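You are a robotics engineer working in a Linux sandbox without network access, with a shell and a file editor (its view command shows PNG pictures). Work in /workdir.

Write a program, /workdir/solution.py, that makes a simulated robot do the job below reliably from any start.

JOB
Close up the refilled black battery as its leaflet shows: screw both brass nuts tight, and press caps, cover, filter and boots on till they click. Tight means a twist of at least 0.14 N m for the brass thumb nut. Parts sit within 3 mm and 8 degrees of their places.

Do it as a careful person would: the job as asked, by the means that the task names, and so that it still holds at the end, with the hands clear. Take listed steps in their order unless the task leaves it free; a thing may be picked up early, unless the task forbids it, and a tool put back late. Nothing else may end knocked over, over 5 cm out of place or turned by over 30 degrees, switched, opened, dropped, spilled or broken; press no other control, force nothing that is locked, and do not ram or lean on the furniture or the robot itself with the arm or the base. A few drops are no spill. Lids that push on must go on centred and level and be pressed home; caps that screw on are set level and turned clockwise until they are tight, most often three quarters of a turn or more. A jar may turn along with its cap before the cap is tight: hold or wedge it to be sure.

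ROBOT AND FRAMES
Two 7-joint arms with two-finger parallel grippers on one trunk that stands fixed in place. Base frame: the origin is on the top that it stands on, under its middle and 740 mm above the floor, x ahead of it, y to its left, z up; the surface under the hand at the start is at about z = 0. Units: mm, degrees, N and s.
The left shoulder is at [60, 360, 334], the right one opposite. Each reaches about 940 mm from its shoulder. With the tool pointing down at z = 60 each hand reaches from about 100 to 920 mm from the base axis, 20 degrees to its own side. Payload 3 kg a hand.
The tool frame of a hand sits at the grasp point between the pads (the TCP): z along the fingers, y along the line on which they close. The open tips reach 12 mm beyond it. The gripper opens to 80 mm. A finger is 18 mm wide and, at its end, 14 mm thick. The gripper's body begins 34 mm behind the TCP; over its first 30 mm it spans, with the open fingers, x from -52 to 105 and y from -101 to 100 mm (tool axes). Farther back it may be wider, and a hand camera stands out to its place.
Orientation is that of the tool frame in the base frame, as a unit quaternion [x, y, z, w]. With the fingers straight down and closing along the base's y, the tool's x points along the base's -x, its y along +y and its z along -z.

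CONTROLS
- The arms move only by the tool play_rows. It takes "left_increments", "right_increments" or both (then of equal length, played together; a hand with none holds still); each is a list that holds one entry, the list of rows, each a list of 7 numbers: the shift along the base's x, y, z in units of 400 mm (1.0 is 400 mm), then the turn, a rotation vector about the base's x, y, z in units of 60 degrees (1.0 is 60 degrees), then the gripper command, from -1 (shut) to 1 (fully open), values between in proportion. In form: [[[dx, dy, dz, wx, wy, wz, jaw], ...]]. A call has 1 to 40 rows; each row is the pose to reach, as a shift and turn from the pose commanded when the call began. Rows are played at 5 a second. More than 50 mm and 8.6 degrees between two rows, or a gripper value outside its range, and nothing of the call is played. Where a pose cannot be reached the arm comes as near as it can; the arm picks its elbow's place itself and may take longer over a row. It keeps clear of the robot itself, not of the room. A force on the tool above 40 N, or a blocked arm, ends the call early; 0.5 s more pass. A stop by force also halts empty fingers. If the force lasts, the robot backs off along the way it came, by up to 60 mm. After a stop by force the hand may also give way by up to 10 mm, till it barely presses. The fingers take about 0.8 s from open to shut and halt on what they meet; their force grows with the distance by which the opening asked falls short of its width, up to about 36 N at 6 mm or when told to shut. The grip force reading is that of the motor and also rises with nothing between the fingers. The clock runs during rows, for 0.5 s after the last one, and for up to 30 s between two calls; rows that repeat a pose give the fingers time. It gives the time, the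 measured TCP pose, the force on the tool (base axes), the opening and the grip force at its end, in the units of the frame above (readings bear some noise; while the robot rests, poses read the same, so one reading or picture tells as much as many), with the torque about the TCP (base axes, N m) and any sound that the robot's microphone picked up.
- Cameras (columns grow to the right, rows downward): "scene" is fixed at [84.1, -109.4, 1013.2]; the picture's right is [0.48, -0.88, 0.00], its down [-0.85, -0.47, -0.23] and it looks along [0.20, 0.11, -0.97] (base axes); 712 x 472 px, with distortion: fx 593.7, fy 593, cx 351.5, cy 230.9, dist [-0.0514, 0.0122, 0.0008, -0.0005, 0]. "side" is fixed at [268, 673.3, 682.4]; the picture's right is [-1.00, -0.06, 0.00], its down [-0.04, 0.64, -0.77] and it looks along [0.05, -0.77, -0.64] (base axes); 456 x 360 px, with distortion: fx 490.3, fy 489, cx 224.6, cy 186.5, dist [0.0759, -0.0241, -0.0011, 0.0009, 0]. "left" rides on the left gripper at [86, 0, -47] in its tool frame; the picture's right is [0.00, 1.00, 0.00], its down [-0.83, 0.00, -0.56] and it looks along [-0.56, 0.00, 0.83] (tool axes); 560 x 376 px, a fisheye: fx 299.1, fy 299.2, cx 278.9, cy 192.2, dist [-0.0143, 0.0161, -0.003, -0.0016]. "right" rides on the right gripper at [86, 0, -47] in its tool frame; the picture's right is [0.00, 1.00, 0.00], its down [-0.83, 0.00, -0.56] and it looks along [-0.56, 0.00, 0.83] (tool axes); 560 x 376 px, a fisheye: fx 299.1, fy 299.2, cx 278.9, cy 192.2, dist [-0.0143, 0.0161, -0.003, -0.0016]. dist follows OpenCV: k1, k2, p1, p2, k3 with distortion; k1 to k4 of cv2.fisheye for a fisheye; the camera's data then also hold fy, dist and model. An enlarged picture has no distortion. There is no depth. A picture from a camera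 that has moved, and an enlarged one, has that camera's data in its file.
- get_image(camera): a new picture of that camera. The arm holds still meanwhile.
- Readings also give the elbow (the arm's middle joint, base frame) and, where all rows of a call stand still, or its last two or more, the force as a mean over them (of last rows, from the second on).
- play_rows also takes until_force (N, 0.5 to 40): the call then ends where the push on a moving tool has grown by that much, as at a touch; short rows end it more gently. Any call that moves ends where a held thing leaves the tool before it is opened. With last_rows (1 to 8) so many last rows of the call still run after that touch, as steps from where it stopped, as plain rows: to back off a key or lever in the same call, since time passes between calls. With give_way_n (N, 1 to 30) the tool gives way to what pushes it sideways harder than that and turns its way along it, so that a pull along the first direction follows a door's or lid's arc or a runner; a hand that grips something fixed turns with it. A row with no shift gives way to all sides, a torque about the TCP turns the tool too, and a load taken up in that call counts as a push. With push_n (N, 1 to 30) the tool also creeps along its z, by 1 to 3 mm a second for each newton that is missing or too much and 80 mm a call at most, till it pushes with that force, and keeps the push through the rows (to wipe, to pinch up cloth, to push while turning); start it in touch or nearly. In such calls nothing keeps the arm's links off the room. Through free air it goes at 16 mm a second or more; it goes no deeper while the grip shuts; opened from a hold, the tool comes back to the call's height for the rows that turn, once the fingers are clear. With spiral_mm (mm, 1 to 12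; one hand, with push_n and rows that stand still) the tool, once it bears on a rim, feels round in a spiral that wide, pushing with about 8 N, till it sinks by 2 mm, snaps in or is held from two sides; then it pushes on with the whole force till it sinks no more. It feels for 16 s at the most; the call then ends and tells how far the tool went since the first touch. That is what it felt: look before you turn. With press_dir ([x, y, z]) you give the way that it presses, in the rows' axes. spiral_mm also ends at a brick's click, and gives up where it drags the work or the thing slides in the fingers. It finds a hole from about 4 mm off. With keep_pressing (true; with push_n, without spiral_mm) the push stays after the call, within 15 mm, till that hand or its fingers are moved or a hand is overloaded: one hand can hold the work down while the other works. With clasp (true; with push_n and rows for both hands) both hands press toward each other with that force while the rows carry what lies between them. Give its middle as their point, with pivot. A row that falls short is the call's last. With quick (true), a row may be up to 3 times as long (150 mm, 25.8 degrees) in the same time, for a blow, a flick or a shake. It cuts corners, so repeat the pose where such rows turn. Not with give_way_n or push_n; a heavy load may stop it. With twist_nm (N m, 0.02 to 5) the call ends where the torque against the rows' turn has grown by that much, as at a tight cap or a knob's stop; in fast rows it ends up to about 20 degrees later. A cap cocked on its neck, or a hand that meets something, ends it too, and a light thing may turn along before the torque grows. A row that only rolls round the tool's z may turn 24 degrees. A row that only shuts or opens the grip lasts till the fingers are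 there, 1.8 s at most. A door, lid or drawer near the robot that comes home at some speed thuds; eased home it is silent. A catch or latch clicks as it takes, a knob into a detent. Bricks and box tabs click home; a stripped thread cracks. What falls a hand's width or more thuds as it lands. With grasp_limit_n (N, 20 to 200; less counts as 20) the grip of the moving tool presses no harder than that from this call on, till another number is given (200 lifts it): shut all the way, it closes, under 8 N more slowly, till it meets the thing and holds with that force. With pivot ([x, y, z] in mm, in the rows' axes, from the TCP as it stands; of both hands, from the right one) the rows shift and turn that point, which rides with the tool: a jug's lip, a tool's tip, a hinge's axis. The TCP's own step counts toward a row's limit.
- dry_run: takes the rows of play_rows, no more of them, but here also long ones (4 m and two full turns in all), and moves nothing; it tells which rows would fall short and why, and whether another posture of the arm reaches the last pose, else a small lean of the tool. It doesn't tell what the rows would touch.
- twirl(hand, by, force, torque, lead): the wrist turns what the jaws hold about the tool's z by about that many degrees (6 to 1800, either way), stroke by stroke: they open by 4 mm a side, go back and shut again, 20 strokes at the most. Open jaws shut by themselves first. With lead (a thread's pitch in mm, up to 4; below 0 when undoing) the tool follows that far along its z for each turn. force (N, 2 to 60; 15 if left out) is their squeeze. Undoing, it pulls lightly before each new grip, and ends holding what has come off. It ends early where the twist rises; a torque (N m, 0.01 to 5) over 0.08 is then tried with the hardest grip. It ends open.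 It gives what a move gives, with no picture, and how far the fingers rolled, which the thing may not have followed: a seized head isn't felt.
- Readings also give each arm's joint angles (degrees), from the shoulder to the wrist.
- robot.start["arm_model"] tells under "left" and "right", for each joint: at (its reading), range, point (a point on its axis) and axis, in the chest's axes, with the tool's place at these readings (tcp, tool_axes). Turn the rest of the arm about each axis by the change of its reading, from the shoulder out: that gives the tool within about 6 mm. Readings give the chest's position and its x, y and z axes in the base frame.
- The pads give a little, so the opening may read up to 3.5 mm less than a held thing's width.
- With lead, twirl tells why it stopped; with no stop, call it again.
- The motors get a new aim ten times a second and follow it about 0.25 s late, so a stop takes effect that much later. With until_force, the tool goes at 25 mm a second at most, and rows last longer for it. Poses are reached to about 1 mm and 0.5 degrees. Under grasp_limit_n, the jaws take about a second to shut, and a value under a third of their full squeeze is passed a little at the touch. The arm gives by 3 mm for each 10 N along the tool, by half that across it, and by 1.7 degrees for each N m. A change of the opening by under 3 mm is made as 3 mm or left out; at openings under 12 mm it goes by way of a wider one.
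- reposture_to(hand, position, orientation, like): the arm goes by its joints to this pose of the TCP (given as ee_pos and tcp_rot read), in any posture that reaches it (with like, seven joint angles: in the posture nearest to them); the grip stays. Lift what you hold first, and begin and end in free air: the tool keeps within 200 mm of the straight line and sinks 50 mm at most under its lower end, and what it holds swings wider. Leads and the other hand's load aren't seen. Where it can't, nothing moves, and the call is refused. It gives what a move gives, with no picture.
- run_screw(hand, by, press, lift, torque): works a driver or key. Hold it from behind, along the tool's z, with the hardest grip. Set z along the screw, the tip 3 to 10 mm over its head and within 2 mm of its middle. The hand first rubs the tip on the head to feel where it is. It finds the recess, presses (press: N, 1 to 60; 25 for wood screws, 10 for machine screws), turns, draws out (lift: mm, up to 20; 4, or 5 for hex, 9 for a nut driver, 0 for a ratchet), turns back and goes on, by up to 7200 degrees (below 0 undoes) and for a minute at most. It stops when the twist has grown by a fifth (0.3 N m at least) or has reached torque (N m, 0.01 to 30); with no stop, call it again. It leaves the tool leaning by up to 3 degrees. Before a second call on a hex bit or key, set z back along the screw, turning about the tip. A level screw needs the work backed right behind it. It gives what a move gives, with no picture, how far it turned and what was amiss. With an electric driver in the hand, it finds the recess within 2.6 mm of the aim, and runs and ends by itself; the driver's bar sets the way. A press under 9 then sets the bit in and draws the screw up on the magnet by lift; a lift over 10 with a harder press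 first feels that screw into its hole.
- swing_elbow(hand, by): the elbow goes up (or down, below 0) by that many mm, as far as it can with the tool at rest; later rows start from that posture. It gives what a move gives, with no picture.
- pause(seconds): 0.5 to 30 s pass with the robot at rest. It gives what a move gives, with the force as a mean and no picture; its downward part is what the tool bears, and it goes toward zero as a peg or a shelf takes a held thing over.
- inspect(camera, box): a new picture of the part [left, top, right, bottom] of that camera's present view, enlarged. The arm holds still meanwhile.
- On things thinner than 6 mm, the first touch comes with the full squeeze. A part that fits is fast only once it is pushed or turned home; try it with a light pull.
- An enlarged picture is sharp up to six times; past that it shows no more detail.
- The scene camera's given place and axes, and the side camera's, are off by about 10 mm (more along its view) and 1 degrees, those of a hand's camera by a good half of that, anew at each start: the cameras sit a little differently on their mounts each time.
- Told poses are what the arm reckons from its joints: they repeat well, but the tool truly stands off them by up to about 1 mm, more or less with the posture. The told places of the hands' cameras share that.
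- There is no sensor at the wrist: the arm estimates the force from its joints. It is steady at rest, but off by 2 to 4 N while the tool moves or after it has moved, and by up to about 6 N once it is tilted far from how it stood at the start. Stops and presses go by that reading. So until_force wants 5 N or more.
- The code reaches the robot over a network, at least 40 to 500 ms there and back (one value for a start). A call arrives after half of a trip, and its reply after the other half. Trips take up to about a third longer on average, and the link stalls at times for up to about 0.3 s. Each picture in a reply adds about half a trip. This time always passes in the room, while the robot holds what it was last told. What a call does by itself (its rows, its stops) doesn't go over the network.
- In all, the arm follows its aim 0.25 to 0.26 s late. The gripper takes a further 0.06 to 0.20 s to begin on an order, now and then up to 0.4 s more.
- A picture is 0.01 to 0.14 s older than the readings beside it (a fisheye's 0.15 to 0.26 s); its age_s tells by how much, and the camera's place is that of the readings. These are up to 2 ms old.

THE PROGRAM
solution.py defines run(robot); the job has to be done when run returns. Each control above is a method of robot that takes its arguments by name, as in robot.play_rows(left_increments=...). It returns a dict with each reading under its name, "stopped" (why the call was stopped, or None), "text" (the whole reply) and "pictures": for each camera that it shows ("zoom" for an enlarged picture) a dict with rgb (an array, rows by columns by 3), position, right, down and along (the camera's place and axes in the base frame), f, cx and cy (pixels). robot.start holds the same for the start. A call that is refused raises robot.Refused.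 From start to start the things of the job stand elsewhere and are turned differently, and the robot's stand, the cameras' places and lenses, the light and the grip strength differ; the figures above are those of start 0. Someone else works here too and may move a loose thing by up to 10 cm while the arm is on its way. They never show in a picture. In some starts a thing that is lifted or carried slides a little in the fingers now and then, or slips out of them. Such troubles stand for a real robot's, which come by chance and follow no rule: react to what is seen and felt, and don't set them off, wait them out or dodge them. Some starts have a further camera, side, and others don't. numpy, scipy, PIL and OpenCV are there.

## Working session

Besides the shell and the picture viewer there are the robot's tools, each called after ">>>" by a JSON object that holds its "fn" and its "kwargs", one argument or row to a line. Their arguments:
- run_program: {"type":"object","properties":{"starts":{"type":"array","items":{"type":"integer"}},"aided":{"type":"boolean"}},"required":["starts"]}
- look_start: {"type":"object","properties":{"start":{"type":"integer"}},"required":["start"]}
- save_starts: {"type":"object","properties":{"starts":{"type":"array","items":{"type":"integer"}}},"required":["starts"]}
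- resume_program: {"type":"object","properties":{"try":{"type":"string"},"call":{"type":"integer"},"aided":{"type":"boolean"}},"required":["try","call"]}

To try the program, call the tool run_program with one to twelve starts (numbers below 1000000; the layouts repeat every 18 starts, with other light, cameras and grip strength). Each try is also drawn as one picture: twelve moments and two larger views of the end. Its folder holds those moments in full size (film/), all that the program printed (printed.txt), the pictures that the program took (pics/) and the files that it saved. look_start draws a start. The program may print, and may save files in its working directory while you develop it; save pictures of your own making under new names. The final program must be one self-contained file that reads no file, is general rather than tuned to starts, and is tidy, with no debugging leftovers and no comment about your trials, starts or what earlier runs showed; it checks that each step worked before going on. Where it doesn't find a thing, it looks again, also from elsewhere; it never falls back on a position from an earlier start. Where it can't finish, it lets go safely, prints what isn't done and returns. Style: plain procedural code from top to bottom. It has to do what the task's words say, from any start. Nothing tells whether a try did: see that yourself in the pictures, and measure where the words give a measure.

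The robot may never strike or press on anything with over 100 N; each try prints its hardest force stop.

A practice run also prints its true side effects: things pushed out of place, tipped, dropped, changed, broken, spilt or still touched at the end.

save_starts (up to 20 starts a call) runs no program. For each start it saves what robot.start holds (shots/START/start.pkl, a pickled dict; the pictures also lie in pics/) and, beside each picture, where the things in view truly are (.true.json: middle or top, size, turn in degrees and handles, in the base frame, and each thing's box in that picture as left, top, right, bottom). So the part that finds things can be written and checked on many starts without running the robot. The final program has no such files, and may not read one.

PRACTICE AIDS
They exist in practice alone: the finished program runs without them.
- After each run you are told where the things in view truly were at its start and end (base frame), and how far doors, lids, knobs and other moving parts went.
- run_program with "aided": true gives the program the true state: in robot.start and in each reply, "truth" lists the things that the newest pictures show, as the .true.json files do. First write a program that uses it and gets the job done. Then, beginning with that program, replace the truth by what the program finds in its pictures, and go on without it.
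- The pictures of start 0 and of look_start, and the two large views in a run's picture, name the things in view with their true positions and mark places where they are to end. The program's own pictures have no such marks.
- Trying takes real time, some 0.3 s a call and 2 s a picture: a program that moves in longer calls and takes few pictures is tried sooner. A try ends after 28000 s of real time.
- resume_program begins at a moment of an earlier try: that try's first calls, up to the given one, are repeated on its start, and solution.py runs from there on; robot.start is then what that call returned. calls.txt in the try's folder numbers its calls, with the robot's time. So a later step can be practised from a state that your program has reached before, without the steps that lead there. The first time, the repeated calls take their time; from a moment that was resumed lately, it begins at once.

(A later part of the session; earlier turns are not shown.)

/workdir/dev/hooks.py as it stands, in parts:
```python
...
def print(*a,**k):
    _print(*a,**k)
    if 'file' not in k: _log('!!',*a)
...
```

```bash
cd /workdir && cat src/70_fit.py src/80_run.py dev/hooks.py tr.sh dev/ed.py dev/rv.py dev/jm.py; ls dev runs
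```

```text
# ---------------------------------------------------------------- fitting a part

SHORT_OF_HOME = {"cap": 3.5, "cover": 4.0, "filter": 6.5, "spacer": 6.0, "nut": 9.5, "black boot": 4.5, "red boot": 4.5}
NUDGES = ((0, 0), (0, 0), (1.3, 0), (-1.3, 0), (0, 1.1), (0, -1.1), (2.6, 0), (-2.6, 0))
NUT_TWIST = 0.25


def seat_point(job, step, level):
    return on_battery(job["battery"], (*step[1], level))


def foot_level(job):
    """The height of the held part's foot in the battery's frame."""
    position, rotation = tool_pose(job, job["held"]["hand"])
    return (position + rotation @ job["held"]["foot"])[2] - job["battery"][2]


def go_over_seat(job, step):
    """Carry the held part to above its place, at a heading that leaves the fingers room."""
    held, (kind, _, home, mouth) = job["held"], step
    hand, maps = held["hand"], padded_maps(height_map(job))
    here, seat = stance_of(job, hand), seat_point(job, step, home + 1.5)
    options = []
    for turned in (0, 180) if kind == "cover" else range(0, 360, 10):
        stance = holding_stance(held, seat, wrist_heading(hand, seat, job["battery"][3] + turned))
        cost = strain(hand, stance) + abs(stance[3] - here[3]) / 180
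        if kind == "cap":
            cost += abs(wrap(turned, 180)) / 5 if abs(wrap(turned, 180)) <= 20 else np.inf
        elif kind != "cover":
            cost += 0.2 * crowding(maps, hand, raised(stance, 2), finger_points(open_width(kind)))
        cost += apart(stance[:3] + attitude(stance) @ CAMERA, job["battery"]) / 80
        options.append((cost, hand, [raised(stance, max(mouth + 35, 140) - home), stance]))
    if not go_first_reachable(job, options):
        raise Setback(f"the {kind}'s place is out of this hand's reach")


def sight_battery(job, hand, step):
    """Measure the battery's pose from close by. Gives False if it had to be sought from afar."""
    if step[0] == "cover":
        aside = turn("z", job["battery"][3]) @ (0, -45, 15)
        follow(job, hand, way_to(job, hand, stance_of(job, hand) + [*aside, 0, 0]))
    if note_battery(job, look_at(job, hand, on_battery(job["battery"], (step[1][0] / 2, step[1][1] / 2, 90)), 100)):
        return True
    last, job["battery"] = job["battery"], None
    job["lost near"] = last[:2]
    rise(job, hand, UNSEEN)
    if not search(job, lambda: job["battery"] is not None):
        job["battery"] = last
        raise Setback("the battery is not to be seen")
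    return False


def bring_in(job, step, nudge):
    """Lower the held part onto its place, with the aim nudged along the tool's x and y. Gives True if it went on."""
    held, (kind, _, home, mouth) = job["held"], step
    hand = held["hand"]
    go_over_seat(job, step)
    before = job["battery"]
    if not sight_battery(job, hand, step) or apart(before, job["battery"]) > 10:
        return False
    heading = stance_of(job, hand)[3]
    if kind == "cover":
        heading += wrap(job["battery"][3] - heading, 180)

    def aim(level):
        return [holding_stance(held, seat_point(job, step, level) + turn("z", heading) @ (*nudge, 0), heading)]

    clear = 100 if kind == "cover" else mouth + 3
    follow(job, hand, aim(foot_level(job)))
    follow(job, hand, aim(clear + 14), 5.0, until_force=9)
    measure_hold(job)
    follow(job, hand, aim(clear + 9) + aim(clear), 3.0, until_force=9)
    follow(job, hand, aim(max(mouth - 5, home)), 1.2, until_force=13)
    if foot_level(job) < mouth - 2 or (kind == "cover" and foot_level(job) < mouth + 1):
        follow(job, hand, aim(home), 2.0, until_force=12 if kind == "filter" else 7)
        if foot_level(job) < home + SHORT_OF_HOME[kind]:
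            return True
    follow(job, hand, aim(clear + 14), 6.0)
    return False


def press(job, hand, travel):
    """From a touch, push down slowly with up to 30 N, on a part that has this far to go."""
    here = stance_of(job, hand)
    follow(job, hand, [np.r_[job["aim"][hand][:2], here[2] - travel - 10, here[3:]]], 0.7,
           until_force=30 - np.clip(job["now"][hand + "_ft_force"][2], 1, 20))


def press_on_top(job, hand, step, along=0.0):
    """Press on a part that sits on its place, with the tips of the shut fingers."""
    top = seat_point(job, step, step[2] + thing_block({"kind": step[0]})[2] + TIP)
    stance = np.r_[top + turn("z", job["battery"][3]) @ (along, 0, 0), stance_of(job, hand)[3], 0]
    rise(job, hand, stance[2] + 25)
    set_jaw(job, hand, 0)
    follow(job, hand, [raised(stance, 25), raised(stance, SHORT_OF_HOME[step[0]] + 1)], 4.0, until_force=9)
    follow(job, hand, [stance], 0.5, until_force=6)
    press(job, hand, stance_of(job, hand)[2] - stance[2])
    rise(job, hand, stance[2] + 25)


def free_turn(job, hand, stance, way):
    """How far the hand can turn one way about its upright axis."""
    maps, fingers = padded_maps(fixed_heights(job) * ~job["explained"]), finger_points(open_width("nut"))
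    joint = job["now"][hand + "_joint angles"][6]
    turns = list(itertools.takewhile(
        lambda angle: -195 < joint + HANDS[hand] * angle < 105 and crowding(maps, hand, stance + [0, 0, 0, angle, 0], fingers) < 5,
        way * np.arange(10, 241, 10)))
    while turns and not in_reach(job, hand, [stance + [0, 0, 0, angle, 0] for angle in turns]):
        turns = turns[:-2]
    return turns[-1] if turns else 0


def roll(job, hand, angle, sink, step):
    """Turn the hand about its upright axis, and lower it meanwhile."""
    count = int(np.ceil(abs(angle) / step)) + 1
    shares = np.minimum(np.arange(1, count + 2) / count, 1)
    reply = play(job, hand, [[0, 0, -sink * share / 400, 0, 0, angle * share / 60, job["jaw"][hand] / 40 - 1] for share in shares.tolist()])
    if reply["stopped"] and "force" in reply["stopped"]:
        raise Setback(reply["stopped"])


def stroke(job, hand, start, angle, squeeze):
    """Grip the nut, turn it clockwise and let go. Gives the twist that the hand held at the end."""
    roll(job, hand, start[3] - stance_of(job, hand)[3], job["aim"][hand][2] - start[2], 22)
    if np.linalg.norm(stance_of(job, hand) - start) > 1.2:
        follow(job, hand, [start])
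    if set_jaw(job, hand, 0, grasp_limit_n=squeeze) < 15:
        raise Setback("the nut is not on its stud")
    roll(job, hand, -angle, 0.5 + angle / 360, angle / 14)
    held = job["now"][hand + "_ft_torque"][2]
    set_jaw(job, hand, open_width("nut"), grasp_limit_n=200)
    return held - job["now"][hand + "_ft_torque"][2]


def screw_tight(job, hand, step):
    """Run the nut down with a light grip, then tighten it with the hardest."""
    centre = np.r_[seat_point(job, step, step[2] + 3.5 + TIP), stance_of(job, hand)[3], 0]
    follow(job, hand, [centre], 2.0, until_force=9)
    back, forth = free_turn(job, hand, centre, 1), free_turn(job, hand, centre, -1)
    angle = min(back - forth, 240)
    start = centre + [0, 0, 0, np.clip(angle / 2, angle + forth, back), 0]
    print("twists", angle, [round(stroke(job, hand, start, angle, 20), 2) for _ in range(int(2800 / angle))])
    print("hard", [round(stroke(job, hand, start, 15, 200), 2) for _ in range(4)])


def seen_above_home(job, hand, step):
    """How far above its home the part is seen to sit; infinite if it is not on its place."""
    kind, _, home, _ = step
    length, _, height = thing_block({"kind": kind})
    foot, axes = seat_point(job, step, home), tool_pose(job, hand)[1]
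    rise(job, hand, home + height + 45)
    view = look_at(job, hand, foot + height / 2 * UP, length + 25)
    edges = cover_edges(view, foot, turn("z", job["battery"][3])) if kind == "cover" else part_edges(view, kind, foot)
    shift, score = fit_along(view, edges, np.array([axes[:, 1], UP]), (2.0, 9.0))
    return shift[2] if score > 0.4 else np.inf


def fit_part(job, step):
    kind = step[0]
    fetch(job, step)
    hand = job["held"]["hand"]
    if not any(bring_in(job, step, nudge) for nudge in NUDGES):
        raise Setback(f"the {kind} does not go onto its place")
    wanted = job["clicks"] + (kind not in BORE)
    if kind in ("cover", "black boot", "red boot"):
        set_jaw(job, hand, 0)
        press(job, hand, 1.5)
    let_go(job, 47.5 if kind == "cover" else None)
    if kind == "nut":
        screw_tight(job, hand, step)
    for along in (0, -45, 45) if kind == "cover" else (0, 0, 0):
        if job["clicks"] < wanted:
            press_on_top(job, hand, step, along)
    seen_above_home(job, hand, step)
    if job["clicks"] < wanted:
        print("NO CLICK", kind)
    job["fitted"].append(step)


# ---------------------------------------------------------------- the job

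def new_job(robot):
    xs, ys = (corner + 1 + 2 * CELL * np.arange(cells // 2) for corner, cells in zip(MAP_CORNER, MAP_CELLS))
    ground = lattice(xs, ys, [0])
    job = {"robot": robot, "now": dict(robot.start), "clicks": 0, "jaw": {hand: 80.0 for hand in HANDS},
           "out": set(HANDS), "held": None, "mount": {}, "battery": None, "things": [], "fitted": [],
           "round": 0, "middle": None, "lost near": None, "ground": ground, "paper": np.zeros(len(ground)),
           "unseen": lattice(xs, ys, np.arange(2, UNSEEN, 10), [0]).astype(np.int16),
           "fixed": None, "explained": np.zeros(MAP_CELLS, bool)}
    job["aim"] = {hand: tool_pose(job, hand)[0] for hand in HANDS}
    job["lens"] = {hand: look(job, hand) for hand in HANDS}
    return job


def recover(job):
    """After a setback: free the hand, and look at where it happened."""
    for hand in job["out"]:
        rise(job, hand, 170)
    if job["held"]:
        put_down(job)
    if job["lost near"] is not None:
        job["round"] += 1
        look_down(job, job["lost near"])


def do_step(job, step):
    for attempt in range(4):
        try:
            if attempt:
                recover(job)
            fit_part(job, step)
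            job["lost near"] = None
            return True
        except (Setback, job["robot"].Refused) as setback:
            print(f"{step[0]}: {setback}")
    return False


def run(robot):
    job = new_job(robot)
    for hand in HANDS:
        rise(job, hand, 400)
    survey(job)
    job["middle"] = np.median([thing["at"] for thing in job["things"] if thing["kind"]], 0)
    for step in STEPS:
        if not do_step(job, step):
            break
    for hand in list(job["out"]):
        park(job, hand)
    missing = [step[0] for step in STEPS if step not in job["fitted"]]
    print("Not done: " + ", ".join(missing) if missing else "The battery is closed up.")

# ---- development hooks
import pickle as _pk, sys as _sys, time as _time
np.set_printoptions(suppress=True,precision=2,linewidth=200,legacy='1.25')
_F=[None]; _V=[]; _N=[0]
def _log(*a):
    if _F[0] is None: _F[0]=open('trace.txt','w')
    print(*a,file=_F[0],flush=True)
def _who(n=3):
    f=_sys._getframe(2); out=[]
    while f and len(out)<n:
        if f.f_code.co_name not in('command','play','stand','look','look_at','w','_call','follow','<lambda>','<listcomp>','go_first_reachable','set_jaw','rise','fit_part','do_step','run','<module>','<genexpr>','_run_code','_run_module_as_main'): out.append(f.f_code.co_name)
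        f=f.f_back
    return '<'.join(out[:2])
class _R:
    def __init__(s,r): s._r=r; s.start=r.start; s.Refused=r.Refused
    def __getattr__(s,n):
        def _call(**k):
            try: r=getattr(s._r,n)(**k)
            except s.Refused as e: _log('REFUSED',n,_who(),e); raise
            _N[0]+=1
            h=k.get('hand') or ('left' if 'left_increments' in k else 'right')
            ex=' | '.join(l[:200] for l in r['text'].split('\n') if not l.startswith(('left_','right_','chest','t:','left joints','right joints','stops so')))
            ex=ex.replace('the force on the tool changed by as much as was asked','TOUCH').replace("; the commanded pose now lies on the row's line, as far along as the tool got",'')
            if n=='dry_run':
                if 'every row' not in ex: _log(_N[0],'  dry',h[0],ex[28:])
            elif h+'_ee_pos' not in r:
                if 'heard' in ex: _log(_N[0],n,ex)
            else:
                o={a:b for a,b in k.items() if a in('push_n','spiral_mm','twist_nm','by')}
                _log(_N[0],r['t'],_who(),'' if n=='play_rows' else n,h[0],r[h+'_ee_pos'],'F',r[h+'_ft_force'],'Tz',r[h+'_ft_torque'][2],'w',r[h+'_grip_width'],r[h+'_grip_force'],o or '',ex)
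            if 'truth' in r and n in('inspect','get_image'): s.truth=r['truth']
            return r
        return _call
def _wrap(name,after):
    f=globals()[name]
    def w(*a,**k):
        r=f(*a,**k); after(r,*a); return r
    globals()[name]=w
def _keep(r,job,hand,*a):
    _V.append({**{k:v for k,v in r.items() if k!='rgb'},'png':cv2.imencode('.png',r['rgb'])[1],'n':_N[0],'tool':tool_pose(job,hand),'who':_who(),'hand':hand,'held':job['held'] and dict(job['held']),'battery':job['battery'],'fitted':list(job['fitted']),'truth':job['robot'].__dict__.get('truth'),'width':job['now'][hand+'_grip_width'],'things':[dict(t) for t in job['things']]})
_wrap('look',_keep)
_wrap('fit_mount',lambda r,*a:_log('  mount',r[0].round(2),round(r[1],2)))
_wrap('fit_battery',lambda r,*a:_log('  battery',r[0].round(2),round(r[1],2),len(a[2])))
_wrap('sight',lambda r,j,h,t:_log('  sight',t['kind'],r['at'].round(1),round(r['score'],2)))
_wrap('go_first_reachable',lambda r,j,*a:_log('  chose',r and (round(r[0],1),r[1],r[2][-1].round(0).tolist(),[round(x) for x in j['now'][r[1]+'_joint angles']])))
_wrap('survey',lambda r,j:_log('  things',[(t['kind'],*t['at'].round().tolist()) for t in j['things']]))
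_wrap('do_step',lambda r,j,s:_log('== STEP',s[0],r,j['clicks']))
_wrap('fit_along',lambda r,*a:_who().split('<')[0] in('measure_hold','seen_above_home') and _log('  ',_who(),r[0].round(1),round(r[1],2)))
_run=run; _J=[]
_wrap('new_job',lambda r,*a:_J.append(r))
_print=print
def print(*a,**k):
    _print(*a,**k)
    if 'file' not in k: _log('!!',*a)
def run(robot):
    try: _run(_R(robot))
    finally:
        _pk.dump(_V,open('views.pkl','wb'))
        if _J: _pk.dump({k:v for k,v in _J[0].items() if k not in('robot','ground')},open('job.pkl','wb'))
        _log('cpu',_time.process_time())
#!/bin/sh
# tr.sh run from to
awk -v a=${2:-0} -v b=${3:-99999} '{if ($1 ~ /^[0-9]+$/) n=$1; if (n>=a && n<=b) print}' runs/$1*/trace.txt | sed -e 's/ (the readings are from after the stop); the commanded pose is now the measured one//' -e 's/ (right hand)//;s/ (left hand)//;s/the force on the tool passed its limit at 40 N/LIMIT/;s/stopped in row/row/;s/<_run_module_as_main//;s/, /,/g' | cut -c1-${4:-170}
import re,glob
def _find(name):
    for p in sorted(glob.glob('/workdir/src/*.py')):
        s=open(p).read(); m=re.search(r'^def %s\(.*?(?=^\S|\Z)'%name,s,re.S|re.M)
        if m:
            m=re.compile(r'def %s\(.*?\n(?=\n*[^\s)]|\n*\Z)'%name,re.S).match(s,m.start()); return p,s,m
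    raise KeyError(name)
def setdef(name,text):
    p,s,m=_find(name); end=m.end()
    if not text.strip():
        open(p,'w').write(s[:m.start()].rstrip('\n')+'\n'+s[end:] if s[end:].strip()=='' else s[:m.start()]+s[end:].lstrip('\n')); return
    open(p,'w').write(s[:m.start()]+text.strip('\n')+'\n'+s[end:])
def rep(a,b):
    hits=[p for p in sorted(glob.glob('/workdir/src/*.py')) for _ in range(open(p).read().count(a))]
    assert len(hits)==1,(len(hits),a)
    s=open(hits[0]).read(); open(hits[0],'w').write(s.replace(a,b))
if __name__=='__main__':
    import sys
    for n in sys.argv[1:]: print(_find(n)[2].group(0))
from load import *
def views(run):
    V=pickle.load(open(glob.glob(f'/workdir/runs/{run}')[0]+'/views.pkl','rb'))
    for v in V: v['rgb']=cv2.imdecode(v.pop('png'),1)
    return V
def draw(v,edges,im=None,c=(0,255,0)):
    im=v['rgb'].copy() if im is None else im
    for p in project(v,edges[:,:3]): cv2.circle(im,tuple((p*16).round().astype(int).tolist()),20,c,-1,cv2.LINE_AA,4)
    return im
def bright(im,g=.6): return (255*(im/255.)**g).astype(np.uint8)
if __name__=='__main__':
    V=[v for v in views(sys.argv[1]) if any(w in v['who'] for w in sys.argv[2].split(','))]
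    a,b=(int(sys.argv[3]),int(sys.argv[4])) if len(sys.argv)>3 else (0,10**6)
    V=[v for v in V if a<=v['n']<=b][:24]
    print([(v['n'],v['who'].split('<')[0]) for v in V])
    n=len(V); cols=3 if n<=6 else 4 if n<=12 else 6
    mont('pics/m.png',[cv2.putText(bright(v['rgb'],.75),str(v['n']),(5,25),0,.8,(255,255,0),2) for v in V],cols,{3:.9,4:.7,6:.52}[cols])
from rv import *
def loadjob(run):
    job=pickle.load(open(glob.glob(f'/workdir/runs/{run}')[0]+'/job.pkl','rb')); return job
def drawmap(H,pts=None,c=None,r=200):
    im=cv2.applyColorMap(np.clip(H*.9,0,255).astype(np.uint8),cv2.COLORMAP_TURBO)[:,:,::-1].copy(); im[H==0]=255
    if pts is not None:
        for u,w in map_cells(pts).round().astype(int): im[w,u]=0
    if c is not None:
        u,w=map_cells(c).astype(int); k=r//2; im=im[max(0,w-k):w+k,max(0,u-k):u+k]
        return cv2.resize(im[::-1,::-1],(560,560),interpolation=cv2.INTER_NEAREST)
    return im[::-1,::-1][60:-50,110:-90]
dev:
ba.py
c1.py
c2.py
c3.py
c4.py
c5.py
c6.py
c7.py
c8.py
c9.py
e1.py
e2.py
e3.py
e4.py
e5.py
e6.py
ed.py
geo.py
h1.py
h2.py
he0.npy
he0b.npy
hooks.py
jm.py
lib0.py
lib1.py
load.py
mounts.pkl
rv.py
v3.py
v4.py
views0.pkl
views1.pkl
views10.pkl
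views11.pkl
views2.pkl
views3.pkl
views4.pkl
views5.pkl
views6.pkl
views7.pkl
views8.pkl
views9.pkl
x1.py
x2.py

runs:
002_start13
003_start0
004_start0
005_start0
006_start0
007_start0
008_start0
008_start1
008_start10
008_start11
008_start2
008_start3
008_start4
008_start5
008_start6
008_start7
008_start8
008_start9
009_start14
009_start6
010_start14
010_start6
011_start12
011_start6
012_start12
012_start14
012_start5
012_start9
013_start12
013_start5
013_start6
```

```bash
cd /workdir && cat dev/x2.py; ls runs/013_start5; cat runs/013_start5/printed.txt | cut -c1-400; grep -n "STEP" runs/013_start5/trace.txt; python3 -c "
import json,glob
for f in glob.glob('shots/5/pics/*scene*.true.json'):
    d=json.load(open(f))
    print(type(d)); 
    for t in (d if isinstance(d,list) else d.get('things',d)): print(str(t)[:300])
" | head -40
```

```text
STEPS=STEPS[7:12]
def press(job,hand,travel):
    j=job['jaw'][hand]/40-1
    for k in range(16):
        r=play(job,hand,[[0,0,-.5/400,0,0,0,j]]+[[0,0,-1/400,0,0,0,j]]*2)
        if r['stopped'] or r[hand+'_ft_force'][2]>29: break
calls.txt
film
film.png
job.pkl
pics
printed.txt
solution.py
trace.txt
views.pkl
twists 240 [0.01, 0.03, 0.05, -0.12, -0.2, -0.01, -0.08, -0.08, -0.14, 0.06, 0.1]
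hard [0.1, -0.04, 0.18, 0.12]
twists 240 [0.11, -0.01, -0.11, -0.01, -0.02, -0.04, -0.09, -0.02, 0.04, -0.08, 0.06]
hard [0.01, 0.05, 0.02, 0.04]
The battery is closed up.
114:== STEP filter True 1
137:== STEP spacer True 1
160:== STEP spacer True 1
248:== STEP nut True 1
337:== STEP nut True 1
<class 'dict'>
{'name': 'refilled battery', 'centre': [344.0, -103.0, 58.0], 'size': [150.0, 87.0, 115.0], 'yaw': -1.0, 'tilt': 0, 'foot_top_z': [0.0, 115.0], 'box': [366, 154, 427, 262]}
{'name': 'terminal spacer', 'centre': [321.0, -319.0, 5.0], 'size': [14.0, 14.0, 9.0], 'yaw': 10.0, 'tilt': 0, 'foot_top_z': [0.0, 9.0], 'box': [518, 223, 528, 233]}
{'name': 'terminal spacer', 'centre': [236.0, -38.0, 5.0], 'size': [14.0, 14.0, 9.0], 'yaw': -133.0, 'tilt': 0, 'foot_top_z': [0.0, 9.0], 'box': [351, 277, 360, 287]}
{'name': 'rubber valve cap', 'centre': [289.0, 164.0, 6.0], 'size': [14.0, 14.0, 11.0], 'yaw': -91.0, 'tilt': 0, 'foot_top_z': [0.0, 11.0], 'box': [227, 250, 236, 260]}
{'name': 'rubber valve cap', 'centre': [100.0, -98.0, 6.0], 'size': [14.0, 14.0, 11.0], 'yaw': 177.0, 'tilt': 0, 'foot_top_z': [0.0, 11.0], 'box': [393, 361, 403, 372]}
{'name': 'rubber valve cap', 'centre': [311.0, 115.0, 6.0], 'size': [14.0, 14.0, 11.0], 'yaw': -110.0, 'tilt': 0, 'foot_top_z': [0.0, 11.0], 'box': [257, 237, 266, 247]}
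{'name': 'rubber valve cap', 'centre': [280.0, -217.0, 6.0], 'size': [14.0, 14.0, 11.0], 'yaw': -90.0, 'tilt': 0, 'foot_top_z': [0.0, 11.0], 'box': [459, 248, 469, 258]}
{'name': 'rubber valve cap', 'centre': [114.0, -9.0, 6.0], 'size': [14.0, 14.0, 11.0], 'yaw': 120.0, 'tilt': 0, 'foot_top_z': [0.0, 11.0], 'box': [335, 355, 345, 366]}
{'name': 'rubber valve cap', 'centre': [121.0, -56.0, 6.0], 'size': [14.0, 14.0, 11.0], 'yaw': -161.0, 'tilt': 0, 'foot_top_z': [0.0, 11.0], 'box': [365, 349, 375, 360]}
{'name': 'long valve cover', 'centre': [401.0, 71.0, 7.0], 'size': [147.0, 44.0, 15.0], 'yaw': -107.0, 'tilt': 0, 'foot_top_z': [0.0, 15.0], 'box': [243, 168, 334, 214]}
{'name': 'white vent filter', 'centre': [295.0, -254.0, 9.0], 'size': [16.0, 16.0, 18.0], 'yaw': -36.0, 'tilt': 0, 'foot_top_z': [0.0, 18.0], 'box': [481, 237, 492, 248]}
{'name': 'brass thumb nut', 'centre': [245.0, -312.0, 6.0], 'size': [18.0, 18.0, 11.0], 'yaw': 5.0, 'tilt': 0, 'foot_top_z': [0.0, 11.0], 'box': [519, 265, 531, 277]}
{'name': 'brass thumb nut', 'centre': [420.0, -312.0, 6.0], 'size': [18.0, 18.0, 11.0], 'yaw': -57.0, 'tilt': 0, 'foot_top_z': [0.0, 11.0], 'box': [506, 167, 518, 179]}
{'name': 'red terminal boot', 'centre': [53.0, -148.0, 15.0], 'size': [26.0, 26.0, 29.0], 'yaw': -148.0, 'tilt': 0, 'foot_top_z': [0.0, 29.0], 'box': [424, 387, 443, 406]}
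{'name': 'black terminal boot', 'centre': [373.0, -207.0, 15.0], 'size': [26.0, 26.0, 29.0], 'yaw': 43.0, 'tilt': 0, 'foot_top_z': [0.0, 29.0], 'box': [445, 188, 463, 209]}
{'name': 'leaflet', 'centre': [612.0, -217.0, 133.0], 'size': [420.0, 193.0, 265.0], 'yaw': -86.0, 'tilt': 0, 'foot_top_z': [0.0, 265.0], 'box': [324, -16, 582, 137]}
```

```bash
cd /workdir && ./tr.sh 013_start5 70 100 130 | tail -22; echo ...; sed -n 270,337p runs/013_start5/trace.txt | cut -c1-150
```

```text
  battery [ 344.32 -104.23    0.41  359.24] 0.92 271
81 136.0 bring_in  l [344.6,-72.9,162.9] F [-1.5,-0.2,0.5] Tz -0.02 w 14.8 31.0  
82 138.7 bring_in  l [344.5,-73.2,131.9] F [-1.4,-0.1,0.1] Tz 0.24 w 14.8 31.3  
   measure_hold<bring_in [0.  0.1 0. ] 0.8
84 141.5 bring_in  l [345.1,-73.2,118.6] F [-0.7,0.9,0.1] Tz 0.43 w 14.8 30.8  
85 144.2 bring_in  l [345.6,-74.0,113.8] F [0.6,1.3,6.6] Tz 0.47 w 14.8 30.8  
86 146.3 bring_in  l [344.5,-73.1,129.3] F [-0.2,-0.1,0.2] Tz 0.18 w 14.8 30.9  
88 149.2 go_over_seat<bring_in  l [345.2,-73.0,162.9] F [-0.8,-1.4,0.7] Tz 0.21 w 14.8 31.2  
  chose (1.9,'left',[345.0,-73.0,109.0,-51.0,0.0],[39,10,17,134,-5,36,9])
  battery [ 344.27 -104.33    0.48  359.25] 0.91 272
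90 151.7 bring_in  l [346.2,-73.8,162.5] F [-0.4,-0.8,0.9] Tz 0.13 w 14.8 31.5  
91 154.3 bring_in  l [345.4,-74.6,133.0] F [-1.3,-0.7,0.2] Tz 0.3 w 14.8 30.7  
   measure_hold<bring_in [-0.   0.1 -0. ] 0.77
93 157.2 bring_in  l [345.5,-74.5,118.7] F [-0.8,-0.1,0.1] Tz 0.35 w 14.8 30.5  
94 159.8 bring_in  l [346.0,-74.7,115.0] F [-0.9,-0.5,1.3] Tz 0.17 w 14.8 31.1  row 9: TOUCH
95 161.7 bring_in  l [345.5,-74.4,132.6] F [-0.9,0.6,0.3] Tz 0.27 w 14.8 31.2  
97 164.6 go_over_seat<bring_in  l [345.2,-73.3,163.2] F [-1.4,0.2,-0.6] Tz 0.11 w 14.8 31.0  
  chose (1.9,'left',[345.0,-73.0,109.0,-51.0,0.0],[39,11,18,134,-5,36,9])
  battery [ 344.4  -104.3     0.35  359.26] 0.92 272
99 166.9 bring_in  l [344.5,-72.3,163.0] F [-1.6,0.0,-0.2] Tz 0.26 w 14.8 31.5  
100 169.6 bring_in  l [344.6,-72.2,132.7] F [-1.4,1.0,0.0] Tz 0.42 w 14.8 31.8  
   measure_hold<bring_in [-0.   0.1 -0. ] 0.75
...
290 547.6 bring_in  l [406.1, -74.6, 123.2] F [0.5, 1.3, 0.6] Tz 0.33 w 16.8 31.2  stopped in row 3 (left hand): TOUCH
291 549.1 let_go  l [406.1, -74.6, 123.2] F [0.8, 1.4, 0.4] Tz 0.34 w 26.7 0.0  
292 551.0 screw_tight  l [406.2, -74.6, 118.9] F [0.5, 1.1, -0.2] Tz 0.33 w 26.7 0.0  
295 553.3 roll<stroke  l [405.5, -74.3, 118.3] F [-1.1, 0.8, -0.7] Tz 0.17 w 26.7 0.1  
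296 555.1 stroke<screw_tight  l [405.6, -74.4, 118.3] F [-1.3, 1.2, -0.6] Tz 0.17 w 17.4 18.1  
297 559.2 roll<stroke  l [404.5, -73.8, 117.7] F [-4.4, 4.6, 0.5] Tz 0.25 w 17.4 17.8  
298 561.1 stroke<screw_tight  l [404.6, -73.8, 117.7] F [-0.5, 1.1, 0.1] Tz 0.14 w 27.3 0.0  
299 564.5 roll<stroke  l [405.9, -74.8, 118.5] F [-0.4, 0.5, 0.8] Tz 0.14 w 27.3 0.0  
300 566.4 stroke<screw_tight  l [405.9, -74.3, 118.4] F [-0.4, 0.6, 0.5] Tz 0.13 w 17.4 18.4  
301 570.4 roll<stroke  l [404.9, -74.0, 118.0] F [-4.6, 3.5, 3.4] Tz 0.03 w 17.4 18.2  
302 572.3 stroke<screw_tight  l [404.9, -74.0, 118.0] F [-0.7, 1.3, 0.8] Tz 0.04 w 27.3 0.1  
303 575.8 roll<stroke  l [405.3, -74.5, 118.5] F [-0.6, -0.1, 0.4] Tz 0.0 w 27.3 0.1  
304 577.6 stroke<screw_tight  l [405.2, -74.4, 118.3] F [-0.5, -0.1, 0.6] Tz 0.01 w 17.4 18.3  
305 581.7 roll<stroke  l [405.7, -74.4, 117.8] F [-1.4, 1.2, 2.6] Tz 0.15 w 17.4 17.8  
306 583.2 stroke<screw_tight  l [405.5, -74.5, 116.6] F [-0.9, 1.1, -0.1] Tz 0.26 w 27.3 0.1  
307 586.7 roll<stroke  l [405.7, -74.0, 117.7] F [0.0, 0.7, 1.7] Tz 0.25 w 27.3 0.1  
308 588.6 stroke<screw_tight  l [405.5, -74.0, 117.6] F [0.1, 0.4, 1.9] Tz 0.25 w 17.2 18.3  
309 592.7 roll<stroke  l [405.3, -74.0, 117.0] F [-3.1, 1.9, 0.7] Tz 0.26 w 17.2 18.0  
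310 594.1 stroke<screw_tight  l [405.3, -74.0, 116.9] F [-0.1, 0.9, 0.8] Tz 0.27 w 27.2 0.2  
311 597.6 roll<stroke  l [405.8, -74.5, 118.3] F [-0.8, 0.8, 0.6] Tz 0.21 w 27.2 0.1  
312 599.5 stroke<screw_tight  l [405.8, -74.3, 118.1] F [-1.0, 0.5, 0.9] Tz 0.33 w 16.9 17.7  
313 603.5 roll<stroke  l [404.9, -74.0, 117.5] F [-4.8, 1.5, 3.1] Tz 0.14 w 16.9 18.0  
314 605.4 stroke<screw_tight  l [404.9, -74.0, 117.4] F [-0.9, 0.0, 0.6] Tz 0.16 w 27.0 0.0  
315 608.9 roll<stroke  l [405.7, -74.5, 117.9] F [0.9, 0.0, 1.7] Tz 0.26 w 27.0 0.0  
316 610.7 stroke<screw_tight  l [405.7, -74.3, 117.8] F [1.0, 0.1, 1.6] Tz 0.3 w 16.9 18.7  
317 614.8 roll<stroke  l [404.9, -74.1, 117.3] F [-0.3, 1.6, 1.1] Tz 0.12 w 16.9 18.5  
318 616.2 stroke<screw_tight  l [404.9, -74.1, 117.3] F [0.7, 1.0, -1.4] Tz 0.16 w 27.0 0.0  
319 619.7 roll<stroke  l [405.2, -74.1, 117.7] F [-0.2, -0.5, -0.9] Tz 0.26 w 27.0 0.1  
320 621.6 stroke<screw_tight  l [405.3, -74.2, 117.7] F [0.0, -0.5, -0.8] Tz 0.24 w 16.9 18.7  
321 625.6 roll<stroke  l [405.0, -73.8, 117.1] F [-2.7, 4.5, 0.8] Tz 0.18 w 16.9 18.5  
322 627.3 stroke<screw_tight  l [405.2, -74.9, 117.1] F [-1.6, 0.4, 0.1] Tz 0.27 w 27.0 0.1  
323 630.8 roll<stroke  l [405.5, -74.1, 118.5] F [-0.1, 0.2, 0.0] Tz 0.25 w 27.0 0.1  
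324 632.6 stroke<screw_tight  l [405.4, -73.9, 118.3] F [-0.3, 3.5, 0.9] Tz 0.32 w 16.9 18.2  
325 636.7 roll<stroke  l [405.3, -73.8, 117.5] F [-2.5, 4.7, 2.5] Tz 0.06 w 16.9 17.9  
326 639.0 stroke<screw_tight  l [405.3, -73.8, 117.5] F [-0.8, 0.2, -0.6] Tz 0.08 w 27.0 0.0  
327 642.4 roll<stroke  l [405.9, -74.4, 117.9] F [0.6, 0.4, 0.4] Tz 0.3 w 27.0 0.0  
328 644.3 stroke<screw_tight  l [405.8, -74.1, 117.7] F [-0.1, 3.4, 1.2] Tz 0.3 w 16.9 18.5  
329 648.4 roll<stroke  l [405.8, -74.1, 117.2] F [-0.3, 1.0, 2.8] Tz 0.32 w 17.4 19.6  
330 649.8 stroke<screw_tight  l [405.8, -74.0, 116.2] F [-0.8, 0.7, 0.9] Tz 0.28 w 27.3 0.1  
331 653.3 roll<stroke  l [405.3, -74.7, 117.6] F [-0.1, 0.5, 0.4] Tz 0.42 w 27.3 0.1  
332 655.9 stroke<screw_tight  l [405.3, -74.4, 117.4] F [0.3, -0.3, 0.3] Tz 0.41 w 17.4 17.3  
333 660.7 roll<stroke  l [405.6, -74.2, 118.1] F [-1.6, 1.7, 3.3] Tz 0.18 w 17.4 17.4  
334 662.4 stroke<screw_tight  l [405.5, -74.0, 117.0] F [-1.5, 0.7, 0.0] Tz 0.26 w 27.3 0.0  
335 665.8 roll<stroke  l [405.5, -74.0, 118.2] F [-0.7, 1.0, 0.4] Tz 0.21 w 27.3 0.2  
336 667.7 stroke<screw_tight  l [405.3, -74.4, 117.9] F [-0.1, 0.5, 0.4] Tz 0.21 w 17.4 17.3  
337 671.8 roll<stroke  l [405.5, -74.2, 116.9] F [-1.2, -0.6, 1.3] Tz 0.27 w 17.4 17.9  
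338 673.2 stroke<screw_tight  l [405.5, -74.2, 116.8] F [-1.2, -1.1, 0.4] Tz 0.21 w 27.3 0.1  
!! twists 240 [0.11, -0.01, -0.11, -0.01, -0.02, -0.04, -0.09, -0.02, 0.04, -0.08, 0.06]
339 676.7 roll<stroke  l [404.9, -74.6, 117.8] F [-1.4, 0.3, -0.7] Tz 0.3 w 27.3 0.1  
340 678.3 stroke<screw_tight  l [405.4, -74.4, 118.0] F [-1.0, 0.5, -0.6] Tz 0.1 w 16.9 31.0  
341 682.4 roll<stroke  l [405.3, -74.4, 118.0] F [-0.9, 1.9, 2.2] Tz 0.06 w 16.9 31.8  
342 683.8 stroke<screw_tight  l [405.4, -74.6, 116.8] F [-0.6, 0.5, -0.4] Tz 0.05 w 26.9 0.2  
343 685.4 roll<stroke  l [405.5, -74.2, 118.0] F [-1.5, -0.4, -1.0] Tz 0.12 w 26.9 0.0  
344 687.0 stroke<screw_tight  l [405.6, -74.3, 118.0] F [-1.6, -0.6, -0.5] Tz 0.12 w 16.9 31.0  
345 691.1 roll<stroke  l [406.0, -74.3, 118.0] F [-1.1, 1.0, 0.2] Tz 0.31 w 16.9 30.7  
346 692.6 stroke<screw_tight  l [405.9, -74.2, 117.9] F [-1.1, 1.2, 0.0] Tz 0.26 w 26.9 0.1  
347 694.0 roll<stroke  l [405.3, -74.6, 118.0] F [-1.2, -0.1, 0.4] Tz 0.37 w 26.9 0.0  
348 695.7 stroke<screw_tight  l [405.3, -74.5, 118.0] F [-0.9, -0.1, 0.5] Tz 0.34 w 16.9 31.2  
349 699.8 roll<stroke  l [405.6, -74.4, 118.0] F [0.0, 1.0, 0.6] Tz 0.28 w 16.9 31.1  
350 701.3 stroke<screw_tight  l [405.5, -74.3, 118.0] F [-0.3, 1.3, 0.6] Tz 0.26 w 27.0 0.0  
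351 702.7 roll<stroke  l [405.6, -74.2, 117.8] F [-1.2, 1.5, 0.4] Tz 0.03 w 27.0 0.0  
352 704.2 stroke<screw_tight  l [405.6, -74.3, 117.8] F [-1.4, 1.0, 0.4] Tz 0.09 w 16.9 30.8  
353 708.3 roll<stroke  l [405.4, -74.3, 117.8] F [-1.5, 3.0, 1.9] Tz 0.1 w 16.9 31.1  
354 710.1 stroke<screw_tight  l [405.4, -74.3, 117.8] F [-1.2, 0.9, 0.2] Tz 0.06 w 27.0 0.0  
!! hard [0.01, 0.05, 0.02, 0.04]
355 711.6 seen_above_home  l [405.2, -74.3, 158.6] F [-0.3, -0.4, 1.0] Tz 0.21 w 27.0 0.1  
   seen_above_home [-0.   0.1  0.8] 0.89
== STEP nut True 1
```

```bash
cd /workdir && grep -nE "^ *(289|290|291|292|293)\b" runs/013_start5/calls.txt | cut -c1-200; head -3 runs/013_start5/calls.txt | cut -c1-200; for s in 5 6 12; do echo "--- $s"; grep -n "STEP filter" runs/013_start$s/trace.txt; awk '/STEP filter/{exit} {print}' runs/013_start$s/trace.txt | tail -24 | sed -e 's/, /,/g' -e 's/Tz.*w / w /' -e 's/<press_on_top//' | cut -c1-120; done
```

```text
289:289 546.2 s play_rows
290:290 547.6 s play_rows
291:291 549.1 s play_rows
292:292 551.0 s play_rows
293:293 551.4 s dry_run
1 0.4 s get_image
2 1.0 s get_image
3 2.8 s play_rows
--- 5
114:== STEP filter True 1
114 194.6 let_go  l [345.6,-73.4,111.7] F [-0.2,0.2,0.1]  w 24.9 0.1  
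115 196.1 press_on_top  l [345.8,-72.8,134.3] F [-1.5,0.3,0.2]  w 24.9 0.1  
116 197.7 press_on_top  l [345.8,-72.8,134.3] F [-1.5,0.4,0.2]  w 0.0 24.9  
117 200.4 press_on_top  l [345.2,-72.9,124.1] F [-1.5,0.7,-0.2]  w 0.0 24.0  
118 203.4 press_on_top  l [344.8,-72.9,121.2] F [-1.3,0.7,0.9]  w 11 (left hand): TOUCH
119 204.8 press  l [344.8,-72.9,121.2] F [-1.8,1.4,3.0]  w 0.0 24.4  
120 206.3 press  l [344.8,-72.9,121.2] F [-2.5,2.3,5.5]  w 0.0 23.9  
121 207.8 press  l [344.8,-72.9,121.2] F [-3.1,3.1,7.9]  w 0.0 23.6  
122 209.2 press  l [344.9,-73.0,121.1] F [-3.7,4.0,10.4]  w 0.0 24.0  
123 210.7 press  l [344.9,-73.1,121.1] F [-4.2,4.7,12.9]  w 0.0 24.1  
124 212.2 press  l [344.9,-73.2,121.1] F [-4.7,5.3,15.2]  w 0.0 24.2  
125 213.6 press  l [345.0,-73.3,120.9] F [-5.2,6.0,17.3]  w 0.0 23.5  
126 215.1 press  l [345.0,-73.2,120.4] F [-5.6,4.8,18.6]  w 0.0 24.4  
127 216.6 press  l [344.8,-73.0,119.2] F [-5.6,5.5,16.5]  w 0.0 24.6  
128 218.0 press  l [344.8,-73.1,117.6] F [-5.9,5.9,17.0]  w 0.0 24.0  heard: snap
129 219.5 press  l [344.8,-73.1,117.6] F [-6.2,6.5,17.8]  w 0.0 24.4  
130 221.0 press  l [344.9,-73.2,116.7] F [-6.5,7.2,18.3]  w 0.0 24.1  
131 222.4 press  l [344.9,-73.2,116.7] F [-6.8,7.6,20.0]  w 0.0 24.5  
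132 223.9 press  l [344.9,-73.2,116.7] F [-7.3,8.6,22.4]  w 0.0 23.8  
133 225.4 press  l [344.9,-73.2,116.6] F [-8.0,9.5,25.0]  w 0.0 24.2  
134 226.8 press  l [344.9,-73.2,116.6] F [-8.5,10.4,27.4]  w 0.0 23.9  
135 228.3 press_on_top  l [344.4,-72.5,130.1] F [-1.4,1.2,-1.0]  w 0.0 24.0  
136 229.8 seen_above_home  l [344.1,-72.1,149.8] F [-1.2,-0.9,0.6]  w 0.0 23.7  
   seen_above_home [0.1 0.  0.4] 0.73
--- 6
77:== STEP filter True 1
76 105.0 bring_in  l [291.7,6.5,113.5] F [-0.9,-1.2,7.5]  w 14.5 44.5  
77 106.6 bring_in  l [291.4,6.6,111.2] F [-4.9,0.8,14.9]  w 14.5 43.8  
78 108.2 let_go  l [291.3,6.6,111.2] F [-2.5,-0.2,1.5]  w 25.3 0.2  
79 109.4 press_on_top  l [291.0,6.8,136.3] F [-2.2,0.7,-0.4]  w 25.3 0.2  
80 110.6 press_on_top  l [291.0,6.8,136.2] F [-2.1,0.7,-0.4]  w 0.0 30.1  
81 113.0 press_on_top  l [290.9,6.8,123.3] F [-1.5,-0.7,-0.3]  w 0.0 30.4  
82 115.2 press_on_top  l [291.0,7.0,120.2] F [-1.0,1.0,1.7]  w 8 (left hand): TOUCH
83 116.4 press  l [291.0,7.0,120.1] F [-1.7,1.6,4.1]  w 0.0 30.2  
84 117.6 press  l [291.0,6.9,120.1] F [-2.4,2.6,7.0]  w 0.0 31.1  
85 118.8 press  l [291.1,6.9,120.1] F [-3.0,3.2,9.7]  w 0.0 30.6  
86 120.0 press  l [291.2,6.8,120.0] F [-3.3,3.9,12.3]  w 0.0 30.5  
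87 121.2 press  l [291.3,6.6,120.0] F [-3.8,4.7,14.8]  w 0.0 30.4  
88 122.4 press  l [291.2,6.5,118.6] F [-3.8,3.0,14.3]  w 0.0 29.7  
89 123.6 press  l [291.2,6.5,118.2] F [-3.6,3.3,14.1]  w 0.0 30.0  
90 124.8 press  l [291.1,6.6,116.6] F [-3.9,3.9,15.0]  w 0.0 30.1  heard: snap
91 126.0 press  l [291.0,6.7,116.6] F [-3.8,3.8,15.5]  w 0.0 30.1  
92 127.2 press  l [291.0,6.7,116.5] F [-4.4,4.7,18.1]  w 0.0 30.4  
93 128.4 press  l [290.9,6.8,116.4] F [-5.1,5.5,20.8]  w 0.0 30.1  
94 129.6 press  l [290.8,6.8,116.3] F [-5.5,6.4,23.6]  w 0.0 30.0  
95 130.8 press  l [290.8,6.9,116.3] F [-6.0,7.4,26.4]  w 0.0 30.6  
96 132.0 press  l [290.8,6.9,116.3] F [-6.6,8.1,29.1]  w 0.0 30.6  
97 133.2 press_on_top  l [290.7,6.9,130.7] F [-0.7,0.1,0.6]  w 0.0 30.2  
98 134.4 seen_above_home  l [290.7,7.3,149.6] F [-0.3,1.2,-1.1]  w 0.0 30.6  
   seen_above_home [ 0.2 -0.1  0.1] 0.75
--- 12
76:== STEP filter True 1
75 112.8 bring_in  l [327.6,-21.2,119.9] F [0.2,2.1,-1.3]  w 15.0 29.4  
76 115.3 bring_in  l [328.0,-21.9,114.3] F [-0.5,3.5,5.3]  w 15.0 29.1  
77 116.9 bring_in  l [328.0,-21.2,111.1] F [0.1,1.8,-1.0]  w 5 (left hand): TOUCH
78 118.2 let_go  l [328.0,-21.2,112.1] F [0.4,1.6,-1.1]  w 24.8 0.1  
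79 119.6 press_on_top  l [328.5,-21.5,141.6] F [-0.6,0.3,-1.7]  w 24.8 0.0  
80 121.1 press_on_top  l [328.5,-21.5,141.6] F [-0.5,0.3,-1.8]  w 0.0 22.6  
81 123.4 press_on_top  l [328.3,-21.5,124.2] F [-0.3,1.1,-0.5]  w 0.0 23.0  
82 126.9 press_on_top  l [328.4,-21.4,119.2] F [0.8,0.4,-1.0]  w 14 (left hand): TOUCH
83 128.2 press  l [328.4,-21.4,119.1] F [0.1,1.3,1.8]  w 0.0 22.6  
84 129.5 press  l [328.4,-21.5,119.1] F [-0.7,2.1,4.7]  w 0.0 23.2  
85 130.8 press  l [328.5,-21.5,119.1] F [-1.2,3.1,7.7]  w 0.0 22.8  
86 132.1 press  l [328.4,-21.4,119.0] F [-0.6,1.5,9.6]  w 0.0 22.6  
87 133.4 press  l [328.6,-22.0,118.2] F [-2.0,3.4,11.1]  w 0.0 23.0  
88 134.8 press  l [328.6,-21.7,117.7] F [-1.4,2.5,11.9]  w 0.0 22.3  
89 136.1 press  l [328.5,-21.8,116.9] F [-2.6,3.8,11.6]  w 0.0 22.7  heard: snap
90 137.4 press  l [328.5,-21.6,116.5] F [-3.4,5.0,14.2]  w 0.0 23.0  
91 138.7 press  l [328.5,-21.6,116.5] F [-4.0,5.8,17.1]  w 0.0 23.0  
92 140.0 press  l [328.5,-21.6,116.5] F [-4.7,7.0,20.3]  w 0.0 22.9  
93 141.3 press  l [328.5,-21.6,116.4] F [-5.4,8.0,23.1]  w 0.0 22.8  
94 142.7 press  l [328.5,-21.6,116.4] F [-6.0,8.9,26.0]  w 0.0 22.8  
95 144.0 press  l [328.5,-21.6,116.4] F [-6.6,9.8,29.2]  w 0.0 22.8  
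96 145.3 press_on_top  l [328.1,-21.1,130.8] F [2.1,2.0,-1.6]  w 0.0 22.5  
97 146.6 seen_above_home  l [328.0,-21.2,149.0] F [1.6,1.4,-1.9]  w 0.0 22.4  
   seen_above_home [-0.  -0.1 -0.1] 0.71
```

```bash
cd /workdir && ./tr.sh 013_start5 102 114 130 | grep -v chose; ./tr.sh 013_start5 70 78 130;
```

```text
102 172.5 bring_in  l [344.1,-72.9,119.2] F [-0.8,-0.1,0.0] Tz 0.38 w 14.8 30.2  
103 175.2 bring_in  l [344.9,-72.8,114.3] F [-0.5,1.9,8.3] Tz 0.32 w 14.8 30.7  
104 177.2 bring_in  l [344.0,-72.2,128.5] F [-0.5,0.6,-0.2] Tz 0.07 w 14.8 30.6  
106 180.2 go_over_seat<bring_in  l [344.6,-73.2,163.4] F [-1.4,1.3,-0.8] Tz -0.02 w 14.8 31.3  
  battery [ 344.29 -104.23    0.42  359.25] 0.93 272
108 182.6 bring_in  l [345.4,-72.4,163.2] F [-2.0,0.7,-0.5] Tz 0.07 w 14.8 31.6  
109 185.3 bring_in  l [345.6,-72.3,132.7] F [-0.3,0.5,0.3] Tz 0.32 w 14.8 30.9  
   measure_hold<bring_in [0.  0.1 0. ] 0.82
111 188.2 bring_in  l [345.7,-72.5,118.7] F [0.3,-0.7,0.6] Tz 0.24 w 14.8 31.1  
112 190.8 bring_in  l [346.4,-73.0,113.5] F [-1.5,-0.7,6.8] Tz 0.42 w 14.8 31.3  
113 192.7 bring_in  l [345.7,-73.4,111.8] F [-3.7,2.9,16.4] Tz 0.42 w 14.8 31.6  
114 194.6 let_go  l [345.6,-73.4,111.7] F [-0.2,0.2,0.1] Tz 0.41 w 24.9 0.1  
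70 118.1 go_over_seat<bring_in  l [344.2,-73.0,162.3] F [0.1,-0.3,0.5] Tz 0.31 w 14.8 31.4  
  chose (2.3,'left',[344.0,-73.0,108.0,-51.0,0.0],[40,11,16,134,-5,36,10])
  battery [ 344.23 -104.32    0.48  359.24] 0.91 272
72 120.5 bring_in  l [344.5,-73.7,162.4] F [0.1,-0.1,0.5] Tz 0.06 w 14.8 30.4  
73 123.0 bring_in  l [344.8,-73.1,132.5] F [-1.0,-1.2,0.8] Tz 0.32 w 14.8 30.8  
   measure_hold<bring_in [0.  0.1 0. ] 0.84
75 125.9 bring_in  l [345.0,-72.9,118.2] F [-1.1,0.2,1.0] Tz 0.22 w 14.8 31.5  
76 128.6 bring_in  l [345.4,-73.8,113.7] F [-0.7,1.3,7.3] Tz 0.17 w 14.8 30.8  
77 130.6 bring_in  l [344.5,-73.1,130.2] F [-1.2,-1.0,0.6] Tz 0.07 w 14.8 31.4  
```

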